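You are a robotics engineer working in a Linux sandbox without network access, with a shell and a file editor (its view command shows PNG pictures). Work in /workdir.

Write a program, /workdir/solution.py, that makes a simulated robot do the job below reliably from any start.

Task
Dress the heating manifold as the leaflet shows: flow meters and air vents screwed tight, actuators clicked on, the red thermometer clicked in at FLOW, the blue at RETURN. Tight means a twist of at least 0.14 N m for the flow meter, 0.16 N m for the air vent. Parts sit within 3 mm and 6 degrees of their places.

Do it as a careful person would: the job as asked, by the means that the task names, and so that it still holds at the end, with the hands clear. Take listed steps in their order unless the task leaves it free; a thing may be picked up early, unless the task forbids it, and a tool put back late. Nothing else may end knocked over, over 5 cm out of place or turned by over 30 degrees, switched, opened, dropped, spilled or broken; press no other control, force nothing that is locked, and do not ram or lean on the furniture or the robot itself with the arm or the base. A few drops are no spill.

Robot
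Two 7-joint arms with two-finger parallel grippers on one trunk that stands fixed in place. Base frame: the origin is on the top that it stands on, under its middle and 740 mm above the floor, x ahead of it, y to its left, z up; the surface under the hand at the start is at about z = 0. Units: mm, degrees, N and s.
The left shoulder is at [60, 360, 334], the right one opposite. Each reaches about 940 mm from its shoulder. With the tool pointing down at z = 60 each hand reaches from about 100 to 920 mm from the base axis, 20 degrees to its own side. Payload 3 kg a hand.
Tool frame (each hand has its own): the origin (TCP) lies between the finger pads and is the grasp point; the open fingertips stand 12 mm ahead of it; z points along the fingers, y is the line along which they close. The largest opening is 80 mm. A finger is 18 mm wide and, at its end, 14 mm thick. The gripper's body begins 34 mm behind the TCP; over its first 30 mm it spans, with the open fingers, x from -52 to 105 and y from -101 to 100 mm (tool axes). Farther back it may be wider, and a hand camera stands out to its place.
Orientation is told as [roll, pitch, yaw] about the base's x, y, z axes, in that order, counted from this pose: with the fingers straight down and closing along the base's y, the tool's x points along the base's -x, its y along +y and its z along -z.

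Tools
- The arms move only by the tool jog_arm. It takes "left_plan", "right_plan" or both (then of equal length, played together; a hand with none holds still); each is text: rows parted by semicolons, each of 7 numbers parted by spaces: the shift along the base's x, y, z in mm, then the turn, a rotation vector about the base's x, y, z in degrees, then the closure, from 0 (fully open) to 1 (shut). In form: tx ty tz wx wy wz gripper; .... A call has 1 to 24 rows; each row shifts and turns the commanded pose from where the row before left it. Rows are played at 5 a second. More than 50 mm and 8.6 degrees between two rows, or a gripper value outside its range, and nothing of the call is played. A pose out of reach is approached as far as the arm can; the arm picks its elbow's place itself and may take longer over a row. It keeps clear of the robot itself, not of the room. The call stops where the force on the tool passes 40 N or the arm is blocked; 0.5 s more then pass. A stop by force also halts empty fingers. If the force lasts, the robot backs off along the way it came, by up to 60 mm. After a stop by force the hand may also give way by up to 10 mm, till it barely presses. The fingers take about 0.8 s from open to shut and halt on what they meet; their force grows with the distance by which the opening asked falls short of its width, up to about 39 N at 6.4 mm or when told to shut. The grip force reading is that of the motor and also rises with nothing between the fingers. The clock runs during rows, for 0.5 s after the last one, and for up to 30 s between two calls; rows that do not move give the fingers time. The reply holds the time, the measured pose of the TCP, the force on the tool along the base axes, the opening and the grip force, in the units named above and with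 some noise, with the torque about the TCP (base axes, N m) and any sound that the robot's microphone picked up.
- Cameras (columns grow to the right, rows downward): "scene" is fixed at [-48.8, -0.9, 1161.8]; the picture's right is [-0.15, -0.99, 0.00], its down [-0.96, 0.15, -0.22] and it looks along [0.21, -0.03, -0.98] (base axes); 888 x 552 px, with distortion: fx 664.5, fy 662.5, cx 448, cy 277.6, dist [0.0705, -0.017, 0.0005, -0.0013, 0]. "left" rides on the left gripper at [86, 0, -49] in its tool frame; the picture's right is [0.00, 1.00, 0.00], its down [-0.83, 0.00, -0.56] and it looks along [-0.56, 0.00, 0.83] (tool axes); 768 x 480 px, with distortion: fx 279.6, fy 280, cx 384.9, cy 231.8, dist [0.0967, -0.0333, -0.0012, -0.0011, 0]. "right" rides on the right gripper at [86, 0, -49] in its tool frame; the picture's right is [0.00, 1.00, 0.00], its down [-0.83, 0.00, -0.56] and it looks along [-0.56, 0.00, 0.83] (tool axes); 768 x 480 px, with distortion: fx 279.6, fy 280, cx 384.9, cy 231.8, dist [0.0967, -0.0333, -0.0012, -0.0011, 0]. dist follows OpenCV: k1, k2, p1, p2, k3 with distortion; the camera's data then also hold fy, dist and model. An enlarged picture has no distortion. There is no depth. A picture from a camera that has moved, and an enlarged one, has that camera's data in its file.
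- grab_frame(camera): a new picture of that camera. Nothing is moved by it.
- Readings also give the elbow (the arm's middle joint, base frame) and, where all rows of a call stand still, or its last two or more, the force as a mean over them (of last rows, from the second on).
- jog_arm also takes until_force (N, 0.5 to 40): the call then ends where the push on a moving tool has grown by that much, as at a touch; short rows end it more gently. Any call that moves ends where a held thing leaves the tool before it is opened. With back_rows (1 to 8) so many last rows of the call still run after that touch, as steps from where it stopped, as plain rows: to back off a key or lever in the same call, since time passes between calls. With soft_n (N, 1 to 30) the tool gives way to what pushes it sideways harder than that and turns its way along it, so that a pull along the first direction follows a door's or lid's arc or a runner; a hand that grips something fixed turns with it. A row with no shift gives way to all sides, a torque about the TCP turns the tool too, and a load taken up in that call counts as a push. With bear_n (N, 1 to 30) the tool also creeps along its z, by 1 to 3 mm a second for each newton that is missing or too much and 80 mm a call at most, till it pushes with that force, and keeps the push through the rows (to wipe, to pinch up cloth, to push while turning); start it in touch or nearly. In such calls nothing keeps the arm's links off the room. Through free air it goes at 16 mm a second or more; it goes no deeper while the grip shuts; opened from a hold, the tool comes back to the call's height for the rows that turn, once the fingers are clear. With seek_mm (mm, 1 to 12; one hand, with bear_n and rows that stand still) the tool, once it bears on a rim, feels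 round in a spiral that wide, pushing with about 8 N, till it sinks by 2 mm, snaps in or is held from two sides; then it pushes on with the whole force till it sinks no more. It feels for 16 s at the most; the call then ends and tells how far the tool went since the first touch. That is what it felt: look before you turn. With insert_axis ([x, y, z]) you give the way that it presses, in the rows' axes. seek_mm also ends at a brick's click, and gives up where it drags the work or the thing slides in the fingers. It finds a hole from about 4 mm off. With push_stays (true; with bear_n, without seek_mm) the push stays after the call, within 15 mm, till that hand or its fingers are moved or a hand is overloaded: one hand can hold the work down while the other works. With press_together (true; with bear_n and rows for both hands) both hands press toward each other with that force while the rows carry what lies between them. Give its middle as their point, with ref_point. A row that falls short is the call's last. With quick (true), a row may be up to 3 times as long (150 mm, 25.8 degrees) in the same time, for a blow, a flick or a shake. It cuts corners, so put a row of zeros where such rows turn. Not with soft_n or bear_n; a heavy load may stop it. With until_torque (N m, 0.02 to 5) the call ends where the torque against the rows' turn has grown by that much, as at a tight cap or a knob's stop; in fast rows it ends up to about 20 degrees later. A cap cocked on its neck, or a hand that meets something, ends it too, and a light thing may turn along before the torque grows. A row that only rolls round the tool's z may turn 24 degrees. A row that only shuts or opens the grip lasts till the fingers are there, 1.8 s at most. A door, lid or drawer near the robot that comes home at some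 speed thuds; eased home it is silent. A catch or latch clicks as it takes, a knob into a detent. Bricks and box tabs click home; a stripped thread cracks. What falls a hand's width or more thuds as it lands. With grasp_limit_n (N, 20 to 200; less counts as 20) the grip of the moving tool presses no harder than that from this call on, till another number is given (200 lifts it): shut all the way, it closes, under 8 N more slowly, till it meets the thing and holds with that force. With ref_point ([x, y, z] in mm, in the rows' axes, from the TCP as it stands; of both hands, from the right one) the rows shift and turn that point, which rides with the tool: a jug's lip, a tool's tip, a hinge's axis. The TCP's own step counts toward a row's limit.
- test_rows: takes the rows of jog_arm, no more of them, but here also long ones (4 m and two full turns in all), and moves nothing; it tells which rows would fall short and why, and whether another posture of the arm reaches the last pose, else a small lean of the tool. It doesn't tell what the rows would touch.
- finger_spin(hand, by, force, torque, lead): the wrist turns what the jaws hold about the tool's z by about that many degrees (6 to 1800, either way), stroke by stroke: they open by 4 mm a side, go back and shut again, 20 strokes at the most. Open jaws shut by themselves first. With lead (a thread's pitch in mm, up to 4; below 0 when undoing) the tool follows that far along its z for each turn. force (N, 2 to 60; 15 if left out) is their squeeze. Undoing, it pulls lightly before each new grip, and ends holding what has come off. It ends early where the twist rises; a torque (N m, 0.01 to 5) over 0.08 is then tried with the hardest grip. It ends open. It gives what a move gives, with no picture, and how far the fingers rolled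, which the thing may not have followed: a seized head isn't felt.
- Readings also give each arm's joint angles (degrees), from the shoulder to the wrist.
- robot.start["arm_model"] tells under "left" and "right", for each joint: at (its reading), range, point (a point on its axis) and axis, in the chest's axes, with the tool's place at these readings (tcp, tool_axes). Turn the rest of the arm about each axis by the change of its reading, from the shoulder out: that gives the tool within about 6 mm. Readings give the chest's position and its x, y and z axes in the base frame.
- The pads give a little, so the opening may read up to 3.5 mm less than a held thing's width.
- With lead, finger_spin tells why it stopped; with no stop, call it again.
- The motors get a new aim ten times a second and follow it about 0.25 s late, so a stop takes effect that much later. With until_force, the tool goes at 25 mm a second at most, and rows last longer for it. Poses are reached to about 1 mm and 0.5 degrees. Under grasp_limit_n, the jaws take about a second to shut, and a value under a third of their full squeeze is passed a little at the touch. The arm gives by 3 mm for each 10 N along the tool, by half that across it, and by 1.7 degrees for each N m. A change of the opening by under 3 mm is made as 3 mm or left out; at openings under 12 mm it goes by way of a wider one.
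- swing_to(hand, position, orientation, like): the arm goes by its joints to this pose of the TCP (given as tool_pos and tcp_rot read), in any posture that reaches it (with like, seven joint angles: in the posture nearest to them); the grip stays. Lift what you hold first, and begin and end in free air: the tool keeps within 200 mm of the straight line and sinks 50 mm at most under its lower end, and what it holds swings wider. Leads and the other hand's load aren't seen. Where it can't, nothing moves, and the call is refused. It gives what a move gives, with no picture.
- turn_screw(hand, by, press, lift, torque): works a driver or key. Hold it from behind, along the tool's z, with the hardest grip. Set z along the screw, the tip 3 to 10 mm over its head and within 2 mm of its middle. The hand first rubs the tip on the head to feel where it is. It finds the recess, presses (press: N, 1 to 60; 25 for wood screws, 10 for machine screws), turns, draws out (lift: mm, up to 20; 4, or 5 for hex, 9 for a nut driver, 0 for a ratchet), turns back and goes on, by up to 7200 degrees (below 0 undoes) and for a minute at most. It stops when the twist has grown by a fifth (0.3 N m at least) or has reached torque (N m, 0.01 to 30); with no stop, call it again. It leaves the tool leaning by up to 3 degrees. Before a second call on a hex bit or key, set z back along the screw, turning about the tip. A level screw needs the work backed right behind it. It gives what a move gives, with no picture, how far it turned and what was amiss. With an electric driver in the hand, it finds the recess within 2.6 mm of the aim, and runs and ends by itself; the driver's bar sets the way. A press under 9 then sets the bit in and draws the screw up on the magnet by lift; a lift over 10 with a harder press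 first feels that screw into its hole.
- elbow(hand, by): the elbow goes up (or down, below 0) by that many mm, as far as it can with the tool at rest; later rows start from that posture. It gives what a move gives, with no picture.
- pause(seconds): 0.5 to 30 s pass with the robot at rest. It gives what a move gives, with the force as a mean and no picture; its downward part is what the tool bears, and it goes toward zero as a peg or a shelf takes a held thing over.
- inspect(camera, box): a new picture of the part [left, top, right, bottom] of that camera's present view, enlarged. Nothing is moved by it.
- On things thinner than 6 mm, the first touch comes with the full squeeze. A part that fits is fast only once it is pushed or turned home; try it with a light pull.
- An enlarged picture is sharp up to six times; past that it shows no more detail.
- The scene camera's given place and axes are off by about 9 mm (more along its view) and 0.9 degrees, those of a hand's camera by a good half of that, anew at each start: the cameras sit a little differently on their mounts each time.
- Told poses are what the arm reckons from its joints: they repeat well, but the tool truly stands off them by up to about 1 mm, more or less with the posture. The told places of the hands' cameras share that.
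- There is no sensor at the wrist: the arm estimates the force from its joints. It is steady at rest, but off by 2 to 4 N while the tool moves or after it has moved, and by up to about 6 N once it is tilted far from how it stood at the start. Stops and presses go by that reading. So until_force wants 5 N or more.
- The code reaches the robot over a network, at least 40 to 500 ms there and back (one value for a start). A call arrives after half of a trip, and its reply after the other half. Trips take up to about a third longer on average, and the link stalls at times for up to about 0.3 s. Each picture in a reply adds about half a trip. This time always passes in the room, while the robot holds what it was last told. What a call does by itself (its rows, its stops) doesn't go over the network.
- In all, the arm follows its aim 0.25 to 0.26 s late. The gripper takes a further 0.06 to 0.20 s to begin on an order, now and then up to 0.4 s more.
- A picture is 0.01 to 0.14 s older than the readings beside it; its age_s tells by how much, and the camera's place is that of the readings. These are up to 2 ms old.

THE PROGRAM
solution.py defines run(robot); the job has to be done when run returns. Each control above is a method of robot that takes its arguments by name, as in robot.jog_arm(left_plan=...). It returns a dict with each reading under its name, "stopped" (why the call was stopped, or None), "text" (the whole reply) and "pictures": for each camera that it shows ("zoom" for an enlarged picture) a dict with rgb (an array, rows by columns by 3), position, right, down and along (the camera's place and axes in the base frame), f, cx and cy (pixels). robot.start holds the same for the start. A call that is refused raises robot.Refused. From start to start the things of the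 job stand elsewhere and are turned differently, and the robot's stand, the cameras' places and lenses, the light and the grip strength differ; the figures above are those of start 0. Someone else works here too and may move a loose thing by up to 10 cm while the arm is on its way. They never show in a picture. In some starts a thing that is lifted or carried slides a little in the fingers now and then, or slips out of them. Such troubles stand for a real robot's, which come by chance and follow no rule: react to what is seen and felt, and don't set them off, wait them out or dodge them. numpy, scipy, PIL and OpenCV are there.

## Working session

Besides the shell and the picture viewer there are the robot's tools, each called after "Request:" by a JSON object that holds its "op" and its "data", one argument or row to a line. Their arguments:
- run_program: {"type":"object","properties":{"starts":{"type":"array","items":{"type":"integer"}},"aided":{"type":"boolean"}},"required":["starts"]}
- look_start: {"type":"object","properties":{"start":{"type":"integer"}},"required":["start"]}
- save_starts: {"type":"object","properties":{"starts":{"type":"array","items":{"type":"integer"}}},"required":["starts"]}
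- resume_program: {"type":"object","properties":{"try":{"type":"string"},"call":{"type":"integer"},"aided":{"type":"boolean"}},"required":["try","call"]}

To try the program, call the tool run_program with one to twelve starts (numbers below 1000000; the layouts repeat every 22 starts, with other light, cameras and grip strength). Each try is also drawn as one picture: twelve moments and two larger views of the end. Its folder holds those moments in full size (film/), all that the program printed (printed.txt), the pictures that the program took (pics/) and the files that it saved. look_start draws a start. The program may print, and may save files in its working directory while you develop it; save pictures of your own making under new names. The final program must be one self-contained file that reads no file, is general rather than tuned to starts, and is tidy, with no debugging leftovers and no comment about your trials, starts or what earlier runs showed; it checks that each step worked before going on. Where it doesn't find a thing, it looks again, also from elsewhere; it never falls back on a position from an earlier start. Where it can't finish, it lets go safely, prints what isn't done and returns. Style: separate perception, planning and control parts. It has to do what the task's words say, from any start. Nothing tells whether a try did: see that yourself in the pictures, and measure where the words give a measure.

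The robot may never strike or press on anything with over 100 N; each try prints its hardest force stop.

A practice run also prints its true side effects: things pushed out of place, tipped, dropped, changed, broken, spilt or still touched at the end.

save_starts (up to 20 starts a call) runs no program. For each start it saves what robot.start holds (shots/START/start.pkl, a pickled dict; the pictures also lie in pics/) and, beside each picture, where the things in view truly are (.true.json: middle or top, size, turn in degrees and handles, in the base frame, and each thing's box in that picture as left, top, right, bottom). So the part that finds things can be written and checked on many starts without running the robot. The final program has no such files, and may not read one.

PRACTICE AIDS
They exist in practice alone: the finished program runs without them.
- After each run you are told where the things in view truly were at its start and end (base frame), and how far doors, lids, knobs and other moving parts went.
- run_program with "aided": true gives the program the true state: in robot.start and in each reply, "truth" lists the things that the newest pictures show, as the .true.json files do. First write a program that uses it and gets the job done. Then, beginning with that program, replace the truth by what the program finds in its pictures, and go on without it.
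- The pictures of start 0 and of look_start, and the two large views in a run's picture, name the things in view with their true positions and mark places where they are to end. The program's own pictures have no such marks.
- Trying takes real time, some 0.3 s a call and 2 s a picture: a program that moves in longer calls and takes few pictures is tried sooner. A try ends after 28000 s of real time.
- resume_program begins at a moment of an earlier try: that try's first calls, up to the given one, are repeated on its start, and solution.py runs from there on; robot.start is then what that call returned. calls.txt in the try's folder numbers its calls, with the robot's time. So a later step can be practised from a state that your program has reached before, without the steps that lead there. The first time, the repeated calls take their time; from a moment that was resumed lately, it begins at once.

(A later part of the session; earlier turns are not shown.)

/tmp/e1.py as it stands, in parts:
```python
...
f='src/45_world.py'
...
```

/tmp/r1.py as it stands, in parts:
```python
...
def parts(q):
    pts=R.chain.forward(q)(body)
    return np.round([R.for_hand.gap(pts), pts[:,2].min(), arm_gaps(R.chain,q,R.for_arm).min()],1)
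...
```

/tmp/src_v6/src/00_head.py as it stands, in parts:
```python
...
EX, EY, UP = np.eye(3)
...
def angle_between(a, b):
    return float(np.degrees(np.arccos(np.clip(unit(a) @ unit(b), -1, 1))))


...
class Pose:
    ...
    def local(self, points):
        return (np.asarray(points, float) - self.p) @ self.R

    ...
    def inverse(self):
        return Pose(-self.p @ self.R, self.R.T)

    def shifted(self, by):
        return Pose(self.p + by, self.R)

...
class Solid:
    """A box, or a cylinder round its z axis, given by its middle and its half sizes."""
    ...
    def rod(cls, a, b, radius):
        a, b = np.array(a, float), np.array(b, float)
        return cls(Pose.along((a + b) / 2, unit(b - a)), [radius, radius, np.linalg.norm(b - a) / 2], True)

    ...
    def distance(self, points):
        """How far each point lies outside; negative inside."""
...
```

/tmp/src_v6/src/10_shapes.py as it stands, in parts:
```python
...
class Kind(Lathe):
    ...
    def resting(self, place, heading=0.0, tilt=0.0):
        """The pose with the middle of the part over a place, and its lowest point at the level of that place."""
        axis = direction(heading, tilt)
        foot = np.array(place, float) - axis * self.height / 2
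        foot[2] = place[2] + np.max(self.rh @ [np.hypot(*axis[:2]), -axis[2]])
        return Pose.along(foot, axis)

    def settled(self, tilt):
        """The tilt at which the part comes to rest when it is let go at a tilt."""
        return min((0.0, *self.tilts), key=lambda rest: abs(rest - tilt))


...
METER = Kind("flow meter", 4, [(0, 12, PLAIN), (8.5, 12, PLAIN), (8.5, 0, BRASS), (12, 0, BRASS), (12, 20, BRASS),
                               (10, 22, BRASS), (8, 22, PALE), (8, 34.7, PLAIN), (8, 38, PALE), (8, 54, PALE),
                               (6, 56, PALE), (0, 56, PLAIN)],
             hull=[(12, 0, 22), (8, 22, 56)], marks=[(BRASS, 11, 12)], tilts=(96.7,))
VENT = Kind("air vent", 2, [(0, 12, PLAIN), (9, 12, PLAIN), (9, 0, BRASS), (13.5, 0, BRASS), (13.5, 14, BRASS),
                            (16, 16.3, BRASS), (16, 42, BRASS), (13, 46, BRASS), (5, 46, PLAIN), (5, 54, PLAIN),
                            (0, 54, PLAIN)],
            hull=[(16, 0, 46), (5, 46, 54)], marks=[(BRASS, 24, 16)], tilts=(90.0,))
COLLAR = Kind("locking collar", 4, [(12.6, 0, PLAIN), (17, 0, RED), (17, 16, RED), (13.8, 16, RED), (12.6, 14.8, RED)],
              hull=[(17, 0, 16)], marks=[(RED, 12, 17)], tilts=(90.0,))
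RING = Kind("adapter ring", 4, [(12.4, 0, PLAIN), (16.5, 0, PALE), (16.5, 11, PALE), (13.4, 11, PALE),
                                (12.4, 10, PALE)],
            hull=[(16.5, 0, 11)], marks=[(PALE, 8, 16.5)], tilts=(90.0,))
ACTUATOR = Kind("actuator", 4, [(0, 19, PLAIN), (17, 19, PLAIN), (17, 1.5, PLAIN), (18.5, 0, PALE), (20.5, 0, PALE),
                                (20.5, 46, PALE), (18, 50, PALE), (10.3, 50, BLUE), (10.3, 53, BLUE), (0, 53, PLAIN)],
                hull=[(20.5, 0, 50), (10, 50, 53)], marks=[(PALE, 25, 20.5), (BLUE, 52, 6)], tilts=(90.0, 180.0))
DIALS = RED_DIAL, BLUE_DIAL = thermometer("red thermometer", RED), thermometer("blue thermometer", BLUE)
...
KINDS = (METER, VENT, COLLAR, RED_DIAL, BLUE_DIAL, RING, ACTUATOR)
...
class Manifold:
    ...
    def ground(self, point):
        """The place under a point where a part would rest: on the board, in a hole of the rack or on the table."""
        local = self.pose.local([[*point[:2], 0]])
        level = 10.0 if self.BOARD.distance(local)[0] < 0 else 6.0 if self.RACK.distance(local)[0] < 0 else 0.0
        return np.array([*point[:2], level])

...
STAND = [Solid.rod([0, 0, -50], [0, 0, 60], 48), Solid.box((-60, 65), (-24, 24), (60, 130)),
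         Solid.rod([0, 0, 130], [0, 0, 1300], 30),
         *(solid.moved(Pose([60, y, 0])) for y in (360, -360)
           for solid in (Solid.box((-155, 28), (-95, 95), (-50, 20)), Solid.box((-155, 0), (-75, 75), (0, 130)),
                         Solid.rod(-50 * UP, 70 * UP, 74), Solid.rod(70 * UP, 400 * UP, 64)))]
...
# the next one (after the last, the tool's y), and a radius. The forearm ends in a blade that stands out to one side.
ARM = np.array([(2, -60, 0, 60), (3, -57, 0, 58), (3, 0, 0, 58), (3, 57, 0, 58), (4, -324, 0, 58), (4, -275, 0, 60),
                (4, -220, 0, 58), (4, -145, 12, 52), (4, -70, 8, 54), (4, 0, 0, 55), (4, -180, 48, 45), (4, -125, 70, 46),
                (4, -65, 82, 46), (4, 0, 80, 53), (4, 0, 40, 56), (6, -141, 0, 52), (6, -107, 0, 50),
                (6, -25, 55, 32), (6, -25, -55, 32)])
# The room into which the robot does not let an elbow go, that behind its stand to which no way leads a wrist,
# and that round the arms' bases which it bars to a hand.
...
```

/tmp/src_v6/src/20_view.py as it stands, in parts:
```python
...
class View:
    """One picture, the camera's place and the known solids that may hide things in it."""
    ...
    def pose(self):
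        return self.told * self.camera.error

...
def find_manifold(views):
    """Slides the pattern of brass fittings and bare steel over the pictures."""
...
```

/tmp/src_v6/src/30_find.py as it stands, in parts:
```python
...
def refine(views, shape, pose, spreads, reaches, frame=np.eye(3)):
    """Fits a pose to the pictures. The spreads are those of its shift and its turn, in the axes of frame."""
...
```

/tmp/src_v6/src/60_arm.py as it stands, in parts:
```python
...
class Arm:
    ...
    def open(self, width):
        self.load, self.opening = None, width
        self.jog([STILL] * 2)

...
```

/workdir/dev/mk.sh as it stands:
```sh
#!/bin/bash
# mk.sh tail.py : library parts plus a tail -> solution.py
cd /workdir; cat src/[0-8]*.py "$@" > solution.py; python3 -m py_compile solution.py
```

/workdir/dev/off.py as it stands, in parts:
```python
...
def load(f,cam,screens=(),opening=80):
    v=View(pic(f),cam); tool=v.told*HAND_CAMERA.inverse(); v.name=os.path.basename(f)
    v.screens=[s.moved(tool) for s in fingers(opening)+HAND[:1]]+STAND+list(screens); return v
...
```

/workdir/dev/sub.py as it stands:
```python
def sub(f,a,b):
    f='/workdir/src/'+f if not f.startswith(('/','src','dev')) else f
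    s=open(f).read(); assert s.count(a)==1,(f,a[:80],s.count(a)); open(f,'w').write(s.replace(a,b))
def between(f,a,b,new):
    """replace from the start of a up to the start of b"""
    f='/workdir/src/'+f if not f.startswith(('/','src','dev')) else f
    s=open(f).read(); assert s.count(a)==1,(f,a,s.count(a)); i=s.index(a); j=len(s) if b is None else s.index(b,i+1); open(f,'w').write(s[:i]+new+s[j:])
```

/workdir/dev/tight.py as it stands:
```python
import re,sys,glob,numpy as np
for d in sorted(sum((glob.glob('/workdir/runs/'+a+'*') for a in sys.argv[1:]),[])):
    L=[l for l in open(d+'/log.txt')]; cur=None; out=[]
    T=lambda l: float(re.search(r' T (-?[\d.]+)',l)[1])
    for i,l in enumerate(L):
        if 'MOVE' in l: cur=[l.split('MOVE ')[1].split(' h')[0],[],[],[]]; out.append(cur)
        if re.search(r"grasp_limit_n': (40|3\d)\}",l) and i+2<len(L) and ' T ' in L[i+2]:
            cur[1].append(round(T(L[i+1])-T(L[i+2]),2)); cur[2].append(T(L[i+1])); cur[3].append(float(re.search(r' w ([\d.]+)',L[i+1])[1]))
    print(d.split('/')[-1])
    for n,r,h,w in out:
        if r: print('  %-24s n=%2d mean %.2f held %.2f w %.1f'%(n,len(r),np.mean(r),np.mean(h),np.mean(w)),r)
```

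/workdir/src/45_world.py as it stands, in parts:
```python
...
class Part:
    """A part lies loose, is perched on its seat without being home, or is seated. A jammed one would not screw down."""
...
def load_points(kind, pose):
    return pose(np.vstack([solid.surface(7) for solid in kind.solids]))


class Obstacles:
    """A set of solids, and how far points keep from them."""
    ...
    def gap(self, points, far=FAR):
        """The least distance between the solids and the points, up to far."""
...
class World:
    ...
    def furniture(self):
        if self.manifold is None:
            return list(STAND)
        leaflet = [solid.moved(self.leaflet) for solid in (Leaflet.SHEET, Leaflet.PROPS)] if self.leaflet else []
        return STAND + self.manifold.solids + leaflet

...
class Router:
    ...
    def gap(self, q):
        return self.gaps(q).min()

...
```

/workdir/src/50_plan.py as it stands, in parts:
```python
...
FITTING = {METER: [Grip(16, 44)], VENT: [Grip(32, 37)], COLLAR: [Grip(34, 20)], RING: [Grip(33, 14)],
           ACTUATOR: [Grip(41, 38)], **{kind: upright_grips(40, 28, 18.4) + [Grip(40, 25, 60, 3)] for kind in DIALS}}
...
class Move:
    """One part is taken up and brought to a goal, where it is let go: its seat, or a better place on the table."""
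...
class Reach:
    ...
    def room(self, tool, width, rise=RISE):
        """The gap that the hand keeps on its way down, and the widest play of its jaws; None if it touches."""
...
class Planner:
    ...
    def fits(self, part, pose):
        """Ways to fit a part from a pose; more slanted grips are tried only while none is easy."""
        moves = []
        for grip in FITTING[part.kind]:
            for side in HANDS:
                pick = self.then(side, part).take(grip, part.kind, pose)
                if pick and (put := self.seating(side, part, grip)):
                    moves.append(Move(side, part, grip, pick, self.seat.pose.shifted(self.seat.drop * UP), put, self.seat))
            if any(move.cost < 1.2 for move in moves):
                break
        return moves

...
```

View /workdir/v/m.png

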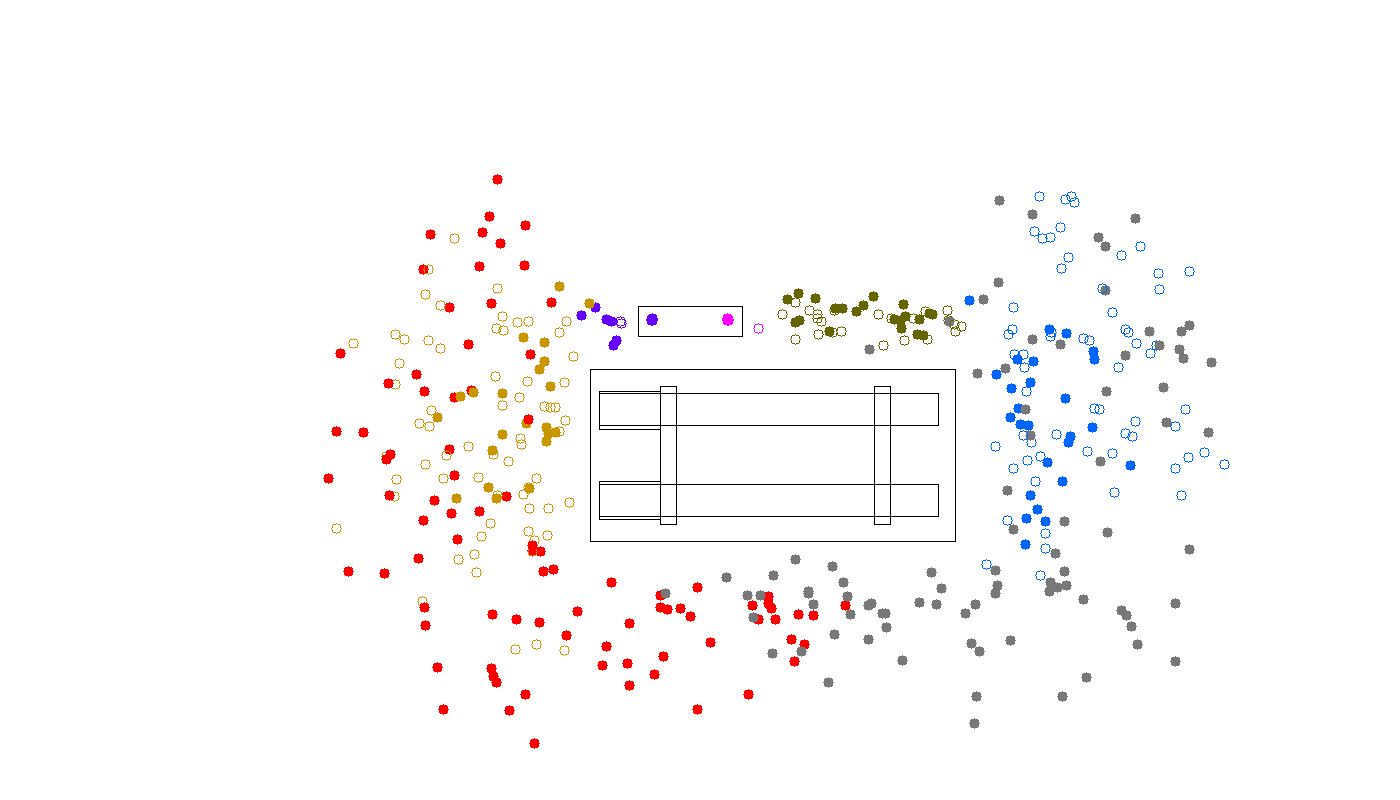

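```bash
cd /workdir && export OMP_NUM_THREADS=1 OPENBLAS_NUM_THREADS=1 && cat > dev/synth.py <<'E'
# synth.py FROM TO : plans on made-up layouts drawn from the spread of the real ones
exec(open('/workdir/dev/eval_plan.py').read().split("if __name__")[0])
REAL=[world_of(f'/workdir/dev/worlds/{n}.pkl') for n in range(22)]
POOL={k:[(w.manifold.pose.local(p.middle),p.kind.settled(angle_between(p.pose.axis,UP)),w.manifold.ground(p.middle)[2]) for w in REAL for p in w.parts if p.kind is k] for k in KINDS}
_wo=world_of
def made_up(seed):
    rng=np.random.default_rng(seed); w=_wo(f'/workdir/dev/worlds/{rng.integers(22)}.pkl'); o=REAL[rng.integers(22)]
    w.leaflet=w.manifold.pose*o.manifold.pose.inverse()*o.leaflet; w.parts=[]; F=Obstacles(w.furniture())
    for k in (*DIALS,VENT,METER,ACTUATOR,COLLAR,RING):
        for _ in range(k.count):
            while True:
                L,t,g=POOL[k][rng.integers(len(POOL[k]))]
                if g==6: P=k.resting(w.manifold.ground(w.manifold.pose(L)),0,0); break
                if k in DIALS: t=48.4
                P=k.resting(w.manifold.pose(L+np.r_[rng.normal(0,8 if k in DIALS+(VENT,) else 18,2),0])*[1,1,0],rng.uniform(0,360),t); pts=load_points(k,P.shifted(.6*UP))
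                if F.gap(pts)>4 and (not w.parts or Obstacles([s for q in w.parts for s in q.solids]).gap(pts)>20) and min(s.distance(pts).min() for s in STAND)>12: break
            w.parts.append(Part(k,P))
    return w
def world_of(f): return made_up(int(f[:-4]))
if __name__=='__main__':
    seeds=range(int(sys.argv[1]),int(sys.argv[2])) if sys.argv[1]!='=' else map(int,sys.argv[2:])
    with Pool(2) as p:
        for o in p.imap(one,[f'{s}.pkl' for s in seeds]): print(o,flush=True)
E
cp -r src /tmp/src_run; SRC=/tmp/src_run nohup python3 dev/synth.py 100 160 > /tmp/synth.txt 2>&1 &
awk 'length>120{print FILENAME":"FNR": "length": "$0}' src/*.py
```

```text
src/10_shapes.py:213: 122:                 (4, -220, 0, 58), (4, -145, 12, 52), (4, -70, 8, 54), (4, 0, 0, 55), (4, -180, 48, 45), (4, -125, 70, 46),
src/10_shapes.py:220: 122: KEEP_OUT = [Solid.rod([60, y, -50], [60, y, top], radius) for y in (360, -360) for top, radius in ((175, 101), (440, 95))]
src/20_view.py:244: 124:     """The leaflet stands behind the manifold, more or less to one side. It is pale, and ruled down its middle and sides."""
src/30_find.py:126: 121:     for kind, tilt, mark in ((kind, tilt, mark) for kind in kinds for tilt in (0.0, *kind.tilts) for mark in kind.marks):
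src/30_find.py:179: 122:     fits = [refine([view], kind, start, (3, 0.7, 3, 0.7, 4, 0.7), (2, 1.5, 1, 0.7, 0.5, 0.4), tool.R) for start in starts]
src/50_plan.py:90: 122:     """The tip of the lower one of two wide open fingers, set into a standing ring or collar to draw it over the table."""
src/50_plan.py:376: 123:                     moves.append(Move(side, part, grip, pick, self.seat.pose.shifted(self.seat.drop * UP), put, self.seat))
src/60_arm.py:123: 126:         """Rolls by one of some angles, or as nearly as leaves the wrist room; returns how far it can then roll either way."""
src/70_crew.py:94: 121:         if manifold := find_manifold([View(self.link("grab_frame", camera="scene")["pictures"]["scene"], scene.camera)]):
src/75_handling.py:139: 121:         """Takes the part. One that has pushed the hand up as it turned between the fingers is taken anew, and deeper."""
src/75_handling.py:174: 121:         """The pose of the tool that has the load at a goal and takes out a share of its lean; None if it has no room."""
```

```bash
cd /workdir && python3 - <<'E'
import sys; sys.path.insert(0,'dev')
from sub import *
between('src/10_shapes.py','ARM = np.array(','# The room into which','''ARM = np.array([(2, -60, 0, 60), (3, -57, 0, 58), (3, 0, 0, 58), (3, 57, 0, 58), (4, -324, 0, 58), (4, -275, 0, 60),
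                (4, -220, 0, 58), (4, -145, 12, 52), (4, -70, 8, 54), (4, 0, 0, 55), (4, -180, 48, 45),
                (4, -125, 70, 46), (4, -65, 82, 46), (4, 0, 80, 53), (4, 0, 40, 56), (6, -141, 0, 52),
                (6, -107, 0, 50), (6, -25, 55, 32), (6, -25, -55, 32)])
''')
sub('src/10_shapes.py','''KEEP_OUT = [Solid.rod([60, y, -50], [60, y, top], radius) for y in (360, -360) for top, radius in ((175, 101), (440, 95))]''','''KEEP_OUT = [Solid.rod([60, y, -50], [60, y, top], radius)
            for y in (360, -360) for top, radius in ((175, 101), (440, 95))]''')
sub('src/20_view.py','"""The leaflet stands behind the manifold, more or less to one side. It is pale, and ruled down its middle and sides."""','"""The leaflet stands behind the manifold, somewhat to one side. It is pale, and ruled down its middle and sides."""')
sub('src/30_find.py','''    for kind, tilt, mark in ((kind, tilt, mark) for kind in kinds for tilt in (0.0, *kind.tilts) for mark in kind.marks):
''','''    lies = [(kind, tilt, mark) for kind in kinds for tilt in (0.0, *kind.tilts) for mark in kind.marks]
    for kind, tilt, mark in lies:
''')
sub('src/30_find.py','''    fits = [refine([view], kind, start, (3, 0.7, 3, 0.7, 4, 0.7), (2, 1.5, 1, 0.7, 0.5, 0.4), tool.R) for start in starts]
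''','''    fits = [refine([view], kind, start, (3, 0.7, 3, 0.7, 4, 0.7), (2, 1.5, 1, 0.7, 0.5, 0.4), tool.R)
            for start in starts]
''')
sub('src/50_plan.py','"""The tip of the lower one of two wide open fingers, set into a standing ring or collar to draw it over the table."""','"""The tip of the lower of two wide open fingers, set into a standing ring or collar to draw it over the table."""')
sub('src/50_plan.py','''        moves = []
        for grip in FITTING[part.kind]:''','''        moves, goal = [], self.seat.pose.shifted(self.seat.drop * UP)
        for grip in FITTING[part.kind]:''')
sub('src/50_plan.py','Move(side, part, grip, pick, self.seat.pose.shifted(self.seat.drop * UP), put, self.seat)','Move(side, part, grip, pick, goal, put, self.seat)')
sub('src/60_arm.py','"""Rolls by one of some angles, or as nearly as leaves the wrist room; returns how far it can then roll either way."""','"""Rolls by one of some angles, as nearly as leaves the wrist room; returns the room that it has either way."""')
sub('src/70_crew.py','''        if manifold := find_manifold([View(self.link("grab_frame", camera="scene")["pictures"]["scene"], scene.camera)]):
''','''        scene = View(self.link("grab_frame", camera="scene")["pictures"]["scene"], scene.camera)
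        if manifold := find_manifold([scene]):
''')
sub('src/75_handling.py','"""Takes the part. One that has pushed the hand up as it turned between the fingers is taken anew, and deeper."""','"""Takes the part. One that has pushed the hand up as it turned between the fingers is taken anew, deeper."""')
sub('src/75_handling.py','"""The pose of the tool that has the load at a goal and takes out a share of its lean; None if it has no room."""','"""The tool\'s pose that has the load at a goal and takes out a share of its lean; None if it has no room."""')
E
awk 'length>120{print FILENAME":"FNR": "length": "$0}' src/*.py; sleep 420; cat /tmp/synth.txt
```

```text
100:  RT~P24.5 Lv~P9 Rm Lm^72 Lm Rm^72 Rm Rm^72 Rm Lv^70 Lv Rv~90 Rv^70 Lv Lc Lc Rc(1.6,0.5) Lc^35 Lc RT RT35 Rr Rr Rr^55 Rr Rr^55 Rr La Ra^70 Ra Ra^63 Ra Ra^70 Ra  [34 moves 39s max 7s]
101:  Lr^ La~P-6 Rr^55 Lr^15 Lr^ Lm Lm^72 Lm Rm^72 Rm Rm~110 Rm^72 Rm Lv~P9 Rv^70 Rv Lv~-90r12 Rv^70 Lv Rc Lc^25 Rc Lc^55 Rc Rc^15 Rc LT LT Lr Lr Lr **NO adapter ring 4 [([164, -329], 0, 0)] Ra^15 Ra La^70 La Ra^70 La Ra^70r15(1.7,0.3) La  [40 moves 119s max 10s]
102:  Rm Rm^72 Rm Rm~90 Rm^72 Rm Lm~110 Lm^72 Lm Lv Lv Rc Rc^45 Rc Lc^55 Lc Rc^45 Rc RT LT Rr Rr Lr(2.1,0.6) Rr^35 Lr Ra^70 Ra Ra^70 Ra Ra^70 La La^70r15 La  [33 moves 41s max 6s]
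103:  Rm Rm Rm^72 Rm Rm^67 Rm Lv Lv~-90 Lv^70 Lv Lc Lc Lc^25 Lc Rc^55 Rc RT LT Lr Rr^55 Rr Lr^15 Lr Rr^55 Lr La La^70 La Ra~90 Ra^70 La Ra^70r-15 La  [33 moves 65s max 11s]
104:  Rm Lm^72 Lm Rm~90 Rm^72 Rm Rm~P9 Rm^72 Rm Rv Rv~90s-40 Rv^70 Lv Lc Rc Lc Lc^35 Lc RT LT55(1.6,0.3) Lr Lr Lr Rr^55 Rr La Ra^70 Ra La^70r-15 La Ra^70r15(2.0,0.4) Ra  [32 moves 41s max 5s]
105:  Rm^72 Rm Lm^72 Lm Rm^72 Rm Rm~P9 Rm^72 Rm Lv Lv Lc Lc Rc Rc RT LT Rr Lr Rr^ Lr Rr^DRAG[-30. -52.](3.0,2.0) Rr^15 Lr Ra Ra^70 Ra Ra~110 Ra^70 La Ra^70r15(2.5,0.1) La  [32 moves 81s max 28s]
106:  Lr^-25 Rm Rm^72 Rm Lm~-90 Lm^72 Lm Rm~P9 Rm^72 Rm Lv Lv Rc Lc(2.0,0.4) Lc(2.2,0.4) Lc^45 Lc RT LT Rr Lr Lr^15 Lr Rr^55 Lr Ra Ra Ra^70 La Ra^55(1.9,0.2) La  [31 moves 52s max 9s]
107:  Lm^72 Lm Rm^72 Rm Rm^72 Lm Rm~P4 Rm^72 Lm Lv~90 Rv^70 Lv Rv~-70 Rv^70 Lv Lc Rc Lc Lc^55 Lc RT LT Rr Lr Rr^ Lr Rr^55 Lr Ra^70 Ra Ra~-90 Ra^63 Ra Ra~-90 Ra^55 La La~-90 Ra^70 La  [39 moves 99s max 19s]
108:  Rm Lm Rm Lm^72 Lm Lv Rv~P9 Rv^70 Lv Lc Rc Lc^55 Lc Rc^35 Rc LT LT-25 Lr Rr^55 Rr Rr^55 Rr Lr^15 Lr Ra Ra^70 Ra Ra^55 Ra Ra~P0 Ra^70 La  [32 moves 49s max 7s]
109:  La^70r15(1.7,0.4) Rm^72 Rm Lm^72 Lm Rm~90 Rm^72 Rm Rm~110 Rm^72 Rm Lv Lv Rc Lc Lc^55 Lc Lc(2.5,0.4) RT LT Rr Rr Rr^55 Lr Lr^-15 Lr La Ra Ra^70 La Ra~P-6 Ra^70 La  [33 moves 59s max 8s]
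110:  Lr^-25 Lm^72(1.5,0.4) Lm Lm^72(1.9,0.4) Lm Rm~110 Rm^72 Rm Rm~110s-20 Rm^72 Rm Lv Lv Lc Lc^35 Lc Lc^55 Lc Lc^55(1.7,0.3) Lc LT LT Lr Lr(2.3,0.7) Rr^55 Lr Rr^55 Lr Ra Ra^70 Ra Ra^55 La Ra^70 La  [35 moves 70s max 13s]
111:  Rm Rm~110 Rm^72 Rm Rm~-90s-20 Rm^72 Rm Lm~P9(1.8,0.2) Lm^72 Lm Rv Rv Lc Lc Rc(1.8,0.5) Lc^55 Lc RT LT~P24.5 LT15 Rr Rr Rr Lr Ra La^70 La Ra^70 La La^70r-15(1.8,0.4) La  [31 moves 41s max 6s]
```

```bash
cd /workdir && dev/mk.sh dev/log.py dev/t_job.py && sleep 570; grep -c . /tmp/synth.txt; grep "NO\|!R" /tmp/synth.txt
```

```text
36
101:  Lr^ La~P-6 Rr^55 Lr^15 Lr^ Lm Lm^72 Lm Rm^72 Rm Rm~110 Rm^72 Rm Lv~P9 Rv^70 Rv Lv~-90r12 Rv^70 Lv Rc Lc^25 Rc Lc^55 Rc Rc^15 Rc LT LT Lr Lr Lr **NO adapter ring 4 [([164, -329], 0, 0)] Ra^15 Ra La^70 La Ra^70 La Ra^70r15(1.7,0.3) La  [40 moves 119s max 10s]
113:  Lr^45(1.5,0.2) Rc^35 La~-90r12 Lc^15 Rm Lm Rm Lm^72 Rm Lv Rv~90 Rv^70r-15 Lv Lc Lc Rc Rc RT LT Rr Lr Rr^ Lr **NO adapter ring 4 [([161, -313], -180, 0)] Ra Ra^15 Ra La^70 La Ra~110 Ra^70 La  [32 moves 85s max 7s]
118:  Rm Lm^72 Lm Rm~110 Rm^72 Rm Lm~130 Lm^72 Lm Rv Rv~P9 Rv^70 Lv Lc Lc^55 Lc Lc^55 Lc Rc^45 Rc LT LT60 Rr Lr Lr^15 Lr La~-90 **NO adapter ring 4 [([143, -429], -180, 0)] La^70 La La^63 La La^70 La La^55 La  [36 moves 43s max 5s]
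131:  Lm^67 Lm Rm~-90 Rm^72 Rm Rm~90 Rm^72 Rm Lm~145 Lm^72 Lm Rv Lv~90 Lv^70 Lv Lc Lc^35 Lc Rc^25 Rc **NO locking collar 4 [([162, 320], 0, 0)] RT RT Rr Lr Rr^15 Rr La~90 La^70 **NO adapter ring 4 [([129, -282], 180, 0)] Ra La La^70 La La^70 La  [36 moves 36s max 5s]
135:  Rm^ Lm Lm^72(1.9,0.1) Lm Rm^72 Rm Lm^72(2.0,0.3) Lm Rv Rv Lc Lc^55 Lc **NO locking collar 3 [([638, 319], -180, 0), ([152, 296], 0, 0)] RT RT Rr Lr Lr Lr(2.1,0.7) La^70 Ra La^70 La Ra^70 La La^70 La  [28 moves 48s max 9s]
```

```bash
sleep 575; grep -c . /tmp/synth.txt; grep "NO\|!R" /tmp/synth.txt
```

```text
49
101:  Lr^ La~P-6 Rr^55 Lr^15 Lr^ Lm Lm^72 Lm Rm^72 Rm Rm~110 Rm^72 Rm Lv~P9 Rv^70 Rv Lv~-90r12 Rv^70 Lv Rc Lc^25 Rc Lc^55 Rc Rc^15 Rc LT LT Lr Lr Lr **NO adapter ring 4 [([164, -329], 0, 0)] Ra^15 Ra La^70 La Ra^70 La Ra^70r15(1.7,0.3) La  [40 moves 119s max 10s]
113:  Lr^45(1.5,0.2) Rc^35 La~-90r12 Lc^15 Rm Lm Rm Lm^72 Rm Lv Rv~90 Rv^70r-15 Lv Lc Lc Rc Rc RT LT Rr Lr Rr^ Lr **NO adapter ring 4 [([161, -313], -180, 0)] Ra Ra^15 Ra La^70 La Ra~110 Ra^70 La  [32 moves 85s max 7s]
118:  Rm Lm^72 Lm Rm~110 Rm^72 Rm Lm~130 Lm^72 Lm Rv Rv~P9 Rv^70 Lv Lc Lc^55 Lc Lc^55 Lc Rc^45 Rc LT LT60 Rr Lr Lr^15 Lr La~-90 **NO adapter ring 4 [([143, -429], -180, 0)] La^70 La La^63 La La^70 La La^55 La  [36 moves 43s max 5s]
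131:  Lm^67 Lm Rm~-90 Rm^72 Rm Rm~90 Rm^72 Rm Lm~145 Lm^72 Lm Rv Lv~90 Lv^70 Lv Lc Lc^35 Lc Rc^25 Rc **NO locking collar 4 [([162, 320], 0, 0)] RT RT Rr Lr Rr^15 Rr La~90 La^70 **NO adapter ring 4 [([129, -282], 180, 0)] Ra La La^70 La La^70 La  [36 moves 36s max 5s]
135:  Rm^ Lm Lm^72(1.9,0.1) Lm Rm^72 Rm Lm^72(2.0,0.3) Lm Rv Rv Lc Lc^55 Lc **NO locking collar 3 [([638, 319], -180, 0), ([152, 296], 0, 0)] RT RT Rr Lr Lr Lr(2.1,0.7) La^70 Ra La^70 La Ra^70 La La^70 La  [28 moves 48s max 9s]
```

```bash
pkill -f synth.py; cd /workdir; python3 - <<'E'
import pickle,glob,numpy as np
D=[]
for f in glob.glob('dev/worlds/*.pkl'):
    for n,p,R in pickle.load(open(f,'rb'))['parts']: D.append((round(min(np.hypot(p[0]-60,p[1]-y) for y in(360,-360))),n))
print(sorted(D)[:12])
E
```

```text
[(117, 'adapter ring'), (118, 'adapter ring'), (119, 'locking collar'), (121, 'adapter ring'), (121, 'adapter ring'), (122, 'locking collar'), (126, 'adapter ring'), (127, 'locking collar'), (135, 'adapter ring'), (136, 'adapter ring'), (144, 'adapter ring'), (145, 'adapter ring')]
```

Request:
{"op": "run_program", "data": {
  "starts": [91,94,95,96,97]
}}

```text
start 91: the program ran to its end; ended at 1903 s after 909 calls; force stops 0; side effects: none; picture: runs/064_start91/film.png
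truly, at the start (base frame, mm): locking collar middle [289.0, 329.0, 8.0], turned -180.0 degrees; adapter ring middle [210.0, 62.0, 6.0], turned 77.0 degrees; locking collar middle [394.0, 364.0, 8.0], turned -179.0 degrees; adapter ring middle [89.0, -227.0, 6.0], turned 85.0 degrees; locking collar middle [198.0, 137.0, 8.0], turned -4.0 degrees; adapter ring middle [549.0, -264.0, 6.0], turned 72.0 degrees; locking collar middle [476.0, 386.0, 8.0], turned 14.0 degrees; adapter ring middle [104.0, 7.0, 6.0], turned 20.0 degrees; flow meter middle [351.0, 287.0, 28.0], turned -122.0 degrees; valve actuator middle [361.0, -185.0, 27.0], turned -114.0 degrees; flow meter middle [231.0, 361.0, 11.0], turned -114.0 degrees; valve actuator middle [329.0, -353.0, 21.0], turned 56.0 degrees; flow meter middle [447.0, 311.0, 28.0], turned -55.0 degrees; valve actuator middle [449.0, -216.0, 21.0], turned -90.0 degrees; flow meter middle [286.0, 379.0, 28.0], turned -85.0 degrees; valve actuator middle [442.0, -301.0, 21.0], turned 44.0 degrees
truly, at the end (base frame, mm): locking collar middle [375.0, 35.0, 74.0], turned 108.0 degrees; adapter ring middle [285.0, 86.0, 72.0], turned 116.0 degrees; locking collar middle [375.0, 85.0, 74.0], turned 139.0 degrees; locking collar middle [374.0, -15.0, 74.0], turned 25.0 degrees; locking collar middle [375.0, 135.0, 74.0], turned -105.0 degrees; adapter ring middle [285.0, -15.0, 72.0], turned -130.0 degrees; flow meter middle [375.0, 135.0, 94.0], turned 172.0 degrees; valve actuator middle [285.0, 135.0, 93.0], turned -156.0 degrees; flow meter middle [375.0, -15.0, 94.0], turned -84.0 degrees; valve actuator middle [285.0, 85.0, 93.0], turned -56.0 degrees; flow meter middle [375.0, 85.0, 94.0], turned 170.0 degrees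; valve actuator middle [285.0, -15.0, 93.0], turned 32.0 degrees; flow meter middle [375.0, 35.0, 94.0], turned -157.0 degrees; valve actuator middle [285.0, 35.0, 93.0], turned 114.0 degrees; air vent middle [285.0, -80.0, 93.0], turned -144.0 degrees; red thermometer middle [375.0, 204.0, 84.0], turned 138.0 degrees
The manifold is dressed.
calls 908 t 1902.7 cpu 120

start 94: the program ran to its end; ended at 2297 s after 1113 calls; force stops 0; side effects: none; picture: runs/064_start94/film.png
truly, at the start (base frame, mm): locking collar middle [271.0, 183.0, 8.0], turned -132.0 degrees; adapter ring middle [218.0, -197.0, 6.0], turned 80.0 degrees; locking collar middle [129.0, -29.0, 8.0], turned -137.0 degrees; adapter ring middle [485.0, -348.0, 6.0], turned 91.0 degrees; locking collar middle [141.0, -169.0, 8.0], turned 72.0 degrees; adapter ring middle [361.0, -531.0, 6.0], turned 59.0 degrees; locking collar middle [331.0, 244.0, 8.0], turned 1.0 degrees; adapter ring middle [194.0, -414.0, 6.0], turned -143.0 degrees; flow meter middle [399.0, 84.0, 28.0], turned -106.0 degrees; valve actuator middle [386.0, -430.0, 27.0], turned -90.0 degrees; flow meter middle [254.0, 107.0, 11.0], turned 4.0 degrees; valve actuator middle [446.0, -448.0, 21.0], turned -33.0 degrees; flow meter middle [347.0, 115.0, 11.0], turned -81.0 degrees; valve actuator middle [584.0, -403.0, 21.0], turned -144.0 degrees; flow meter middle [445.0, 206.0, 11.0], turned -112.0 degrees; valve actuator middle [538.0, -506.0, 21.0], turned -79.0 degrees
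truly, at the end (base frame, mm): locking collar middle [375.0, -65.0, 74.0], turned -145.0 degrees; adapter ring middle [285.0, -215.0, 72.0], turned -141.0 degrees; locking collar middle [375.0, -165.0, 74.0], turned 141.0 degrees; adapter ring middle [285.0, -66.0, 72.0], turned -149.0 degrees; locking collar middle [375.0, -215.0, 74.0], turned -88.0 degrees; adapter ring middle [285.0, -115.0, 72.0], turned 169.0 degrees; locking collar middle [374.0, -116.0, 74.0], turned 19.0 degrees; adapter ring middle [285.0, -165.0, 72.0], turned 108.0 degrees; flow meter middle [375.0, -65.0, 94.0], turned -112.0 degrees; valve actuator middle [285.0, -65.0, 93.0], turned -48.0 degrees; flow meter middle [375.0, -215.0, 94.0], turned -10.0 degrees; valve actuator middle [285.0, -165.0, 93.0], turned 14.0 degrees; flow meter middle [375.0, -165.0, 94.0], turned -92.0 degrees; valve actuator middle [285.0, -215.0, 93.0], turned -6.0 degrees; flow meter middle [375.0, -115.0, 94.0], turned 38.0 degrees; valve actuator middle [285.0, -115.0, 93.0], turned 65.0 degrees
The fingers slip on the flow meter 1 before it is felt to be tight.
The manifold is dressed.
calls 1113 t 2297.4 cpu 168

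start 95: the program ran to its end; ended at 2631 s after 1122 calls; force stops 0; side effects: none; picture: runs/064_start95/film.png
truly, at the start (base frame, mm): locking collar middle [111.0, -20.0, 8.0], turned -2.0 degrees; adapter ring middle [397.0, -527.0, 6.0], turned -14.0 degrees; locking collar middle [265.0, 211.0, 8.0], turned 26.0 degrees; adapter ring middle [570.0, -397.0, 6.0], turned 49.0 degrees; locking collar middle [177.0, -46.0, 8.0], turned -136.0 degrees; adapter ring middle [198.0, -422.0, 6.0], turned -176.0 degrees; locking collar middle [481.0, 143.0, 8.0], turned 55.0 degrees; adapter ring middle [494.0, -469.0, 6.0], turned 10.0 degrees; flow meter middle [298.0, 106.0, 11.0], turned -93.0 degrees; valve actuator middle [322.0, -412.0, 27.0], turned -94.0 degrees; flow meter middle [244.0, 100.0, 11.0], turned -100.0 degrees; valve actuator middle [220.0, -351.0, 21.0], turned 0.0 degrees; flow meter middle [481.0, 45.0, 28.0], turned -73.0 degrees; valve actuator middle [403.0, -395.0, 27.0], turned -68.0 degrees; flow meter middle [359.0, 206.0, 11.0], turned 15.0 degrees; valve actuator middle [433.0, -458.0, 27.0], turned -90.0 degrees
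truly, at the end (base frame, mm): locking collar middle [375.0, -214.0, 74.0], turned -54.0 degrees; adapter ring middle [285.0, -65.0, 72.0], turned 76.0 degrees; locking collar middle [376.0, -115.0, 74.0], turned -46.0 degrees; adapter ring middle [285.0, -165.0, 72.0], turned 169.0 degrees; locking collar middle [375.0, -165.0, 74.0], turned -118.0 degrees; adapter ring middle [285.0, -215.0, 72.0], turned 125.0 degrees; locking collar middle [375.0, -64.0, 74.0], turned 53.0 degrees; adapter ring middle [285.0, -115.0, 72.0], turned 152.0 degrees; flow meter middle [375.0, -215.0, 94.0], turned -82.0 degrees; valve actuator middle [285.0, -215.0, 93.0], turned -69.0 degrees; flow meter middle [375.0, -165.0, 94.0], turned 38.0 degrees; valve actuator middle [285.0, -65.0, 93.0], turned 2.0 degrees; flow meter middle [375.0, -65.0, 94.0], turned -79.0 degrees; valve actuator middle [285.0, -165.0, 93.0], turned 26.0 degrees; flow meter middle [375.0, -115.0, 94.0], turned -134.0 degrees; valve actuator middle [285.0, -115.0, 93.0], turned -88.0 degrees
Trying again: the locking collar is not where it was expected.
The manifold is dressed.
calls 1120 t 2630.7 cpu 205

start 96: the program ran to its end; ended at 2014 s after 981 calls; force stops 0; side effects: none; picture: runs/064_start96/film.png
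truly, at the start (base frame, mm): locking collar middle [120.0, 132.0, 8.0], turned 84.0 degrees; adapter ring middle [225.0, -61.0, 6.0], turned 168.0 degrees; locking collar middle [550.0, 304.0, 8.0], turned 42.0 degrees; adapter ring middle [435.0, -443.0, 6.0], turned -132.0 degrees; locking collar middle [235.0, 202.0, 8.0], turned 121.0 degrees; adapter ring middle [135.0, -67.0, 6.0], turned -110.0 degrees; locking collar middle [246.0, 277.0, 8.0], turned -53.0 degrees; adapter ring middle [193.0, -260.0, 6.0], turned -132.0 degrees; flow meter middle [378.0, 179.0, 11.0], turned 74.0 degrees; valve actuator middle [304.0, -326.0, 27.0], turned -67.0 degrees; flow meter middle [323.0, 225.0, 11.0], turned -57.0 degrees; valve actuator middle [317.0, -440.0, 21.0], turned -152.0 degrees; flow meter middle [463.0, 206.0, 11.0], turned 22.0 degrees; valve actuator middle [455.0, -277.0, 21.0], turned 136.0 degrees; flow meter middle [321.0, 309.0, 11.0], turned -42.0 degrees; valve actuator middle [473.0, -377.0, 21.0], turned 56.0 degrees
truly, at the end (base frame, mm): locking collar middle [375.0, -115.0, 74.0], turned -7.0 degrees; adapter ring middle [285.0, -65.0, 72.0], turned -162.0 degrees; locking collar middle [375.0, 35.0, 74.0], turned -76.0 degrees; adapter ring middle [285.0, 35.0, 72.0], turned -42.0 degrees; locking collar middle [375.0, -15.0, 74.0], turned 19.0 degrees; adapter ring middle [285.0, -115.0, 72.0], turned 32.0 degrees; locking collar middle [375.0, -65.0, 74.0], turned -124.0 degrees; adapter ring middle [285.0, -15.0, 72.0], turned -92.0 degrees; flow meter middle [375.0, -15.0, 94.0], turned 178.0 degrees; valve actuator middle [285.0, 35.0, 93.0], turned -90.0 degrees; flow meter middle [375.0, -115.0, 94.0], turned -49.0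 degrees; valve actuator middle [285.0, -65.0, 93.0], turned -30.0 degrees; flow meter middle [375.0, -65.0, 94.0], turned -47.0 degrees; valve actuator middle [285.0, -115.0, 93.0], turned 58.0 degrees; flow meter middle [375.0, 35.0, 94.0], turned -65.0 degrees; valve actuator middle [285.0, -15.0, 93.0], turned 112.0 degrees
Trying again: the actuator lies otherwise than expected.
The manifold is dressed.
calls 981 t 2014.4 cpu 135

start 97: the program ran to its end; ended at 3285 s after 1829 calls; force stops 0; side effects: none; picture: runs/064_start97/film.png
truly, at the start (base frame, mm): locking collar middle [308.0, 180.0, 8.0], turned 156.0 degrees; adapter ring middle [203.0, -209.0, 6.0], turned -110.0 degrees; locking collar middle [233.0, 95.0, 8.0], turned -107.0 degrees; adapter ring middle [197.0, -307.0, 6.0], turned -46.0 degrees; locking collar middle [123.0, -160.0, 8.0], turned -178.0 degrees; adapter ring middle [461.0, -555.0, 6.0], turned -45.0 degrees; locking collar middle [116.0, 143.0, 8.0], turned 131.0 degrees; adapter ring middle [256.0, -379.0, 6.0], turned -109.0 degrees; flow meter middle [408.0, 139.0, 11.0], turned 162.0 degrees; valve actuator middle [377.0, -384.0, 27.0], turned -95.0 degrees; valve actuator middle [364.0, -500.0, 21.0], turned 140.0 degrees; flow meter middle [357.0, 88.0, 28.0], turned -72.0 degrees; valve actuator middle [450.0, -373.0, 21.0], turned -135.0 degrees; flow meter middle [421.0, 235.0, 11.0], turned -141.0 degrees; valve actuator middle [498.0, -468.0, 21.0], turned -30.0 degrees; air vent middle [471.0, -182.0, 16.0], turned -76.0 degrees
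truly, at the end (base frame, mm): locking collar middle [374.0, -115.0, 74.0], turned 174.0 degrees; locking collar middle [375.0, -65.0, 74.0], turned -148.0 degrees; locking collar middle [375.0, -165.0, 74.0], turned 7.0 degrees; locking collar middle [375.0, -215.0, 74.0], turned 42.0 degrees; adapter ring middle [285.0, -215.0, 72.0], turned 171.0 degrees; flow meter middle [375.0, -165.0, 94.0], turned -2.0 degrees; valve actuator middle [285.0, -65.0, 93.0], turned -53.0 degrees; flow meter middle [375.0, -215.0, 94.0], turned -3.0 degrees; valve actuator middle [212.0, 407.0, 27.0], turned -4.0 degrees; flow meter middle [375.0, -65.0, 94.0], turned -120.0 degrees; valve actuator middle [285.0, -115.0, 93.0], turned 71.0 degrees; flow meter middle [375.0, -115.0, 94.0], turned -123.0 degrees; valve actuator middle [285.0, -165.0, 93.0], turned -5.0 degrees; air vent middle [285.0, -280.0, 93.0], turned -92.0 degrees; red thermometer middle [375.0, 4.0, 84.0], turned 158.0 degrees; air vent middle [375.0, -280.0, 93.0], turned -56.0 degrees
Trying again: the flow meter slipped out of the fingers.
Trying again: the locking collar does not come up.
Trying again: the actuator lies otherwise than expected.
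Trying again: the actuator slipped out of the fingers.
Trying again: the actuator slipped out of the fingers.
Trying again: the actuator lies otherwise than expected.
Trying again: the actuator lies otherwise than expected.
Trying again: the actuator slipped out of the fingers.
Trying again: the actuator lies otherwise than expected.
Trying again: the actuator lies otherwise than expected.
Trying again: the actuator lies otherwise than expected.
Trying again: the actuator lies otherwise than expected.
Trying again: the actuator lies otherwise than expected.
Giving up there is no actuator that the arms can get at
Not done: actuator 4.
calls 1828 t 3284.7 cpu 474
```

```bash
cd /workdir; python3 dev/tight.py 064_start94; grep -n "MOVE\|TROUBLE\|RECOUNT\|locate_resting" runs/064_start97/log.txt | awk -F'[][]' '$2>840' | cut -c1-220
```

```text
064_start94
  flow meter 1 right       n=32 mean 0.11 held 0.17 w 22.9 [0.13, 0.09, 0.09, 0.1, 0.13, 0.12, 0.14, 0.13, 0.14, 0.11, 0.13, 0.11, 0.11, -0.01, 0.1, 0.11, 0.11, 0.13, 0.11, 0.02, 0.13, 0.12, 0.13, 0.1, 0.13, 0.1, 0.13, 0.11, 0.12, 0.11, 0.11, 0.14]
  flow meter 2 left        n= 5 mean 0.15 held 0.22 w 22.8 [0.17, 0.09, 0.11, 0.18, 0.2]
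  flow meter 3 left        n= 3 mean 0.26 held 0.22 w 23.1 [0.25, 0.25, 0.27]
  flow meter 4 left        n= 3 mean 0.24 held 0.25 w 22.7 [0.23, 0.22, 0.26]
  air vent at FLOW left    n= 3 mean 0.39 held 0.37 w 31.5 [0.38, 0.42, 0.36]
  air vent at RETURN left  n= 3 mean 0.31 held 0.32 w 31.5 [0.36, 0.31, 0.26]
835:[844]   locate_resting actuator d=[0.5 1.1 0. ] ang=0.2 s=0.83
843:[851] TROUBLE the actuator slipped out of the fingers
853:[862] RECOUNT gone [] new [] missing ['actuator'] cpu 147
887:[915] RECOUNT gone [] new [('actuator', [662.0, -521.0, 20.0], 90)] missing [] cpu 165
888:[915] MOVE actuator ^ right h35 t70 s0 r-15 [ 451.2 -372.7   20.5] tilt 90 -> [ 480.  -450.    26.5] cost 1.4 0.4 cpu 166
895:[922]   locate_resting actuator d=[ 0.8 -0.2  0. ] ang=0.0 s=0.78
912:[939]   locate_resting actuator d=[-1.3  2.   0. ] ang=0.0 s=0.89
913:[939] MOVE actuator 2 right h38 t0 s0 r0 [ 478.7 -448.    26.5] tilt 0 -> [ 285.  -114.9   93. ] cost 0.0 0.6 cpu 168
921:[947]   locate_resting actuator d=[-0.2  0.1  0. ] ang=0.0 s=0.78
942:[967] MOVE actuator ^ right h35 t70 s0 r-15 [ 364.8 -500.5   20.5] tilt 90 -> [ 280.  -400.    26.5] cost 1.4 0.1 cpu 175
950:[975]   locate_resting actuator d=[ 0.3 -0.2  0. ] ang=0.1 s=0.80
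967:[992]   locate_resting actuator d=[ 0.5 -2.1  0. ] ang=0.0 s=0.87
968:[992] MOVE actuator 3 left h38 t0 s0 r0 [ 280.5 -402.1   26.5] tilt 0 -> [ 285.  -164.9   93. ] cost 1.0 0.0 cpu 177
977:[1001]   locate_resting actuator d=[-2.5  0.2  0. ] ang=0.0 s=0.81
984:[1007] TROUBLE the actuator slipped out of the fingers
990:[1014] RECOUNT gone [] new [] missing ['actuator'] cpu 177
1020:[1063] RECOUNT gone [] new [('actuator', [210.0, 411.0, 26.0], 0)] missing [] cpu 197
1021:[1063] MOVE actuator ^ left h35 t70 s0 r0 [210.  410.9  26.5] tilt 0 -> [480.  500.   26.5] cost 0.1 0.3 cpu 198
1027:[1069]   locate_resting actuator d=[ 1.4 -3.2  0. ] ang=180.0 s=0.82
1028:[1069] TROUBLE the actuator lies otherwise than expected
1036:[1078] RECOUNT gone [('actuator', [211.0, 408.0, 26.0], 180)] new [] missing ['actuator'] cpu 201
1067:[1128] RECOUNT gone [] new [('actuator', [210.0, 412.0, 26.0], 0)] missing [] cpu 223
1068:[1128] MOVE actuator ^ left h35 t70 s0 r0 [209.6 411.7  26.5] tilt 0 -> [480.  500.   26.5] cost 0.1 0.3 cpu 224
1075:[1135]   locate_resting actuator d=[ 1.9 -4.2  0. ] ang=180.0 s=0.83
1076:[1135] TROUBLE the actuator lies otherwise than expected
1084:[1144] RECOUNT gone [('actuator', [212.0, 408.0, 26.0], 180)] new [] missing ['actuator'] cpu 227
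1117:[1196] RECOUNT gone [] new [] missing ['actuator'] cpu 248
1118:[1196] MOVE actuator ~ right pinch-6.0 [ 661.7 -521.    20.5] tilt 90 -> [ 480.  -500.    20.5] cost 0.2 0.3 cpu 253
1125:[1203]   locate_resting actuator d=[0.7 0.8 0. ] ang=0.0 s=0.77
1132:[1209] TROUBLE the actuator slipped out of the fingers
1138:[1216] RECOUNT gone [] new [('actuator', [523.0, -508.0, 26.0], 180)] missing ['actuator'] cpu 256
1169:[1266] RECOUNT gone [] new [] missing ['actuator'] cpu 279
1170:[1266] MOVE actuator ~ right h16 t150 s0 r0 [ 523.2 -508.3   26.5] tilt 180 -> [ 480.  -500.    22.1] cost 0.2 0.2 cpu 285
1176:[1272]   locate_resting actuator d=[-0.6  0.3  0. ] ang=0.0 s=0.93
1187:[1283]   locate_resting actuator d=[4.  1.6 0. ] ang=0.2 s=0.81
1188:[1283] MOVE actuator ^ right h35 t70 s0 r0 [ 484.  -498.4   20.5] tilt 90 -> [330.  150.   26.5] cost 0.8 0.3 cpu 292
1200:[1295]   locate_resting actuator d=[ 0.2 -0.2  0. ] ang=0.3 s=0.64
1218:[1313]   locate_resting actuator d=[-1.7 -0.1  0. ] ang=0.0 s=0.92
1219:[1313] MOVE actuator 3 left h38 t0 s0 r0 [328.3 149.9  26.5] tilt 0 -> [ 285.  -164.9   93. ] cost 0.3 0.0 cpu 295
1228:[1322]   locate_resting actuator d=[-1.5 -0.8  0. ] ang=0.0 s=0.70
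1277:[1390] RECOUNT gone [] new [('actuator', [210.0, 412.0, 26.0], 0)] missing [] cpu 320
1278:[1390] MOVE actuator ^ left h35 t70 s0 r0 [209.8 411.7  26.5] tilt 0 -> [480.  500.   26.5] cost 0.1 0.3 cpu 320
1285:[1397]   locate_resting actuator d=[ 1.8 -4.   0. ] ang=180.0 s=0.83
1286:[1397] TROUBLE the actuator lies otherwise than expected
1293:[1405] RECOUNT gone [('actuator', [212.0, 408.0, 26.0], 180)] new [] missing ['actuator'] cpu 323
1326:[1457] RECOUNT gone [] new [] missing ['actuator'] cpu 341
1359:[1509] RECOUNT gone [] new [('actuator', [210.0, 411.0, 26.0], 0)] missing [] cpu 361
1360:[1509] MOVE actuator ^ left h35 t70 s0 r0 [209.9 411.   26.5] tilt 0 -> [480.  500.   26.5] cost 0.1 0.3 cpu 362
1366:[1515]   locate_resting actuator d=[ 1.5 -3.3  0. ] ang=180.0 s=0.85
1367:[1515] TROUBLE the actuator lies otherwise than expected
1375:[1524] RECOUNT gone [('actuator', [211.0, 408.0, 26.0], 180)] new [] missing ['actuator'] cpu 365
1406:[1574] RECOUNT gone [] new [('actuator', [210.0, 412.0, 26.0], 0)] missing [] cpu 387
1407:[1574] MOVE actuator ^ left h35 t70 s0 r0 [209.8 411.6  26.5] tilt 0 -> [480.  500.   26.5] cost 0.1 0.3 cpu 388
1414:[1581]   locate_resting actuator d=[ 1.6 -3.7  0. ] ang=180.0 s=0.86
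1415:[1581] TROUBLE the actuator lies otherwise than expected
1423:[1590] RECOUNT gone [('actuator', [211.0, 408.0, 26.0], 180)] new [] missing ['actuator'] cpu 391
1456:[1642] RECOUNT gone [] new [] missing ['actuator'] cpu 407
1488:[1693] RECOUNT gone [] new [('actuator', [210.0, 411.0, 26.0], 0)] missing [] cpu 425
1489:[1693] MOVE actuator ^ left h35 t70 s0 r0 [209.8 411.3  26.5] tilt 0 -> [480.  500.   26.5] cost 0.1 0.3 cpu 426
1495:[1699]   locate_resting actuator d=[ 1.6 -3.6  0. ] ang=180.0 s=0.80
1496:[1699] TROUBLE the actuator lies otherwise than expected
1504:[1708] RECOUNT gone [('actuator', [211.0, 408.0, 26.0], 180)] new [] missing ['actuator'] cpu 429
1535:[1758] RECOUNT gone [] new [('actuator', [210.0, 411.0, 26.0], 0)] missing [] cpu 452
1536:[1758] MOVE actuator ^ left h35 t70 s0 r0 [209.6 411.4  26.5] tilt 0 -> [480.  500.   26.5] cost 0.1 0.3 cpu 452
1543:[1765]   locate_resting actuator d=[ 1.9 -3.7  0. ] ang=180.0 s=0.82
1544:[1765] TROUBLE the actuator lies otherwise than expected
1552:[1774] RECOUNT gone [('actuator', [212.0, 408.0, 26.0], 180)] new [] missing ['actuator'] cpu 455
1585:[1826] RECOUNT gone [] new [] missing ['actuator'] cpu 474
1586:[1826] TROUBLE there is no actuator that the arms can get at
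```

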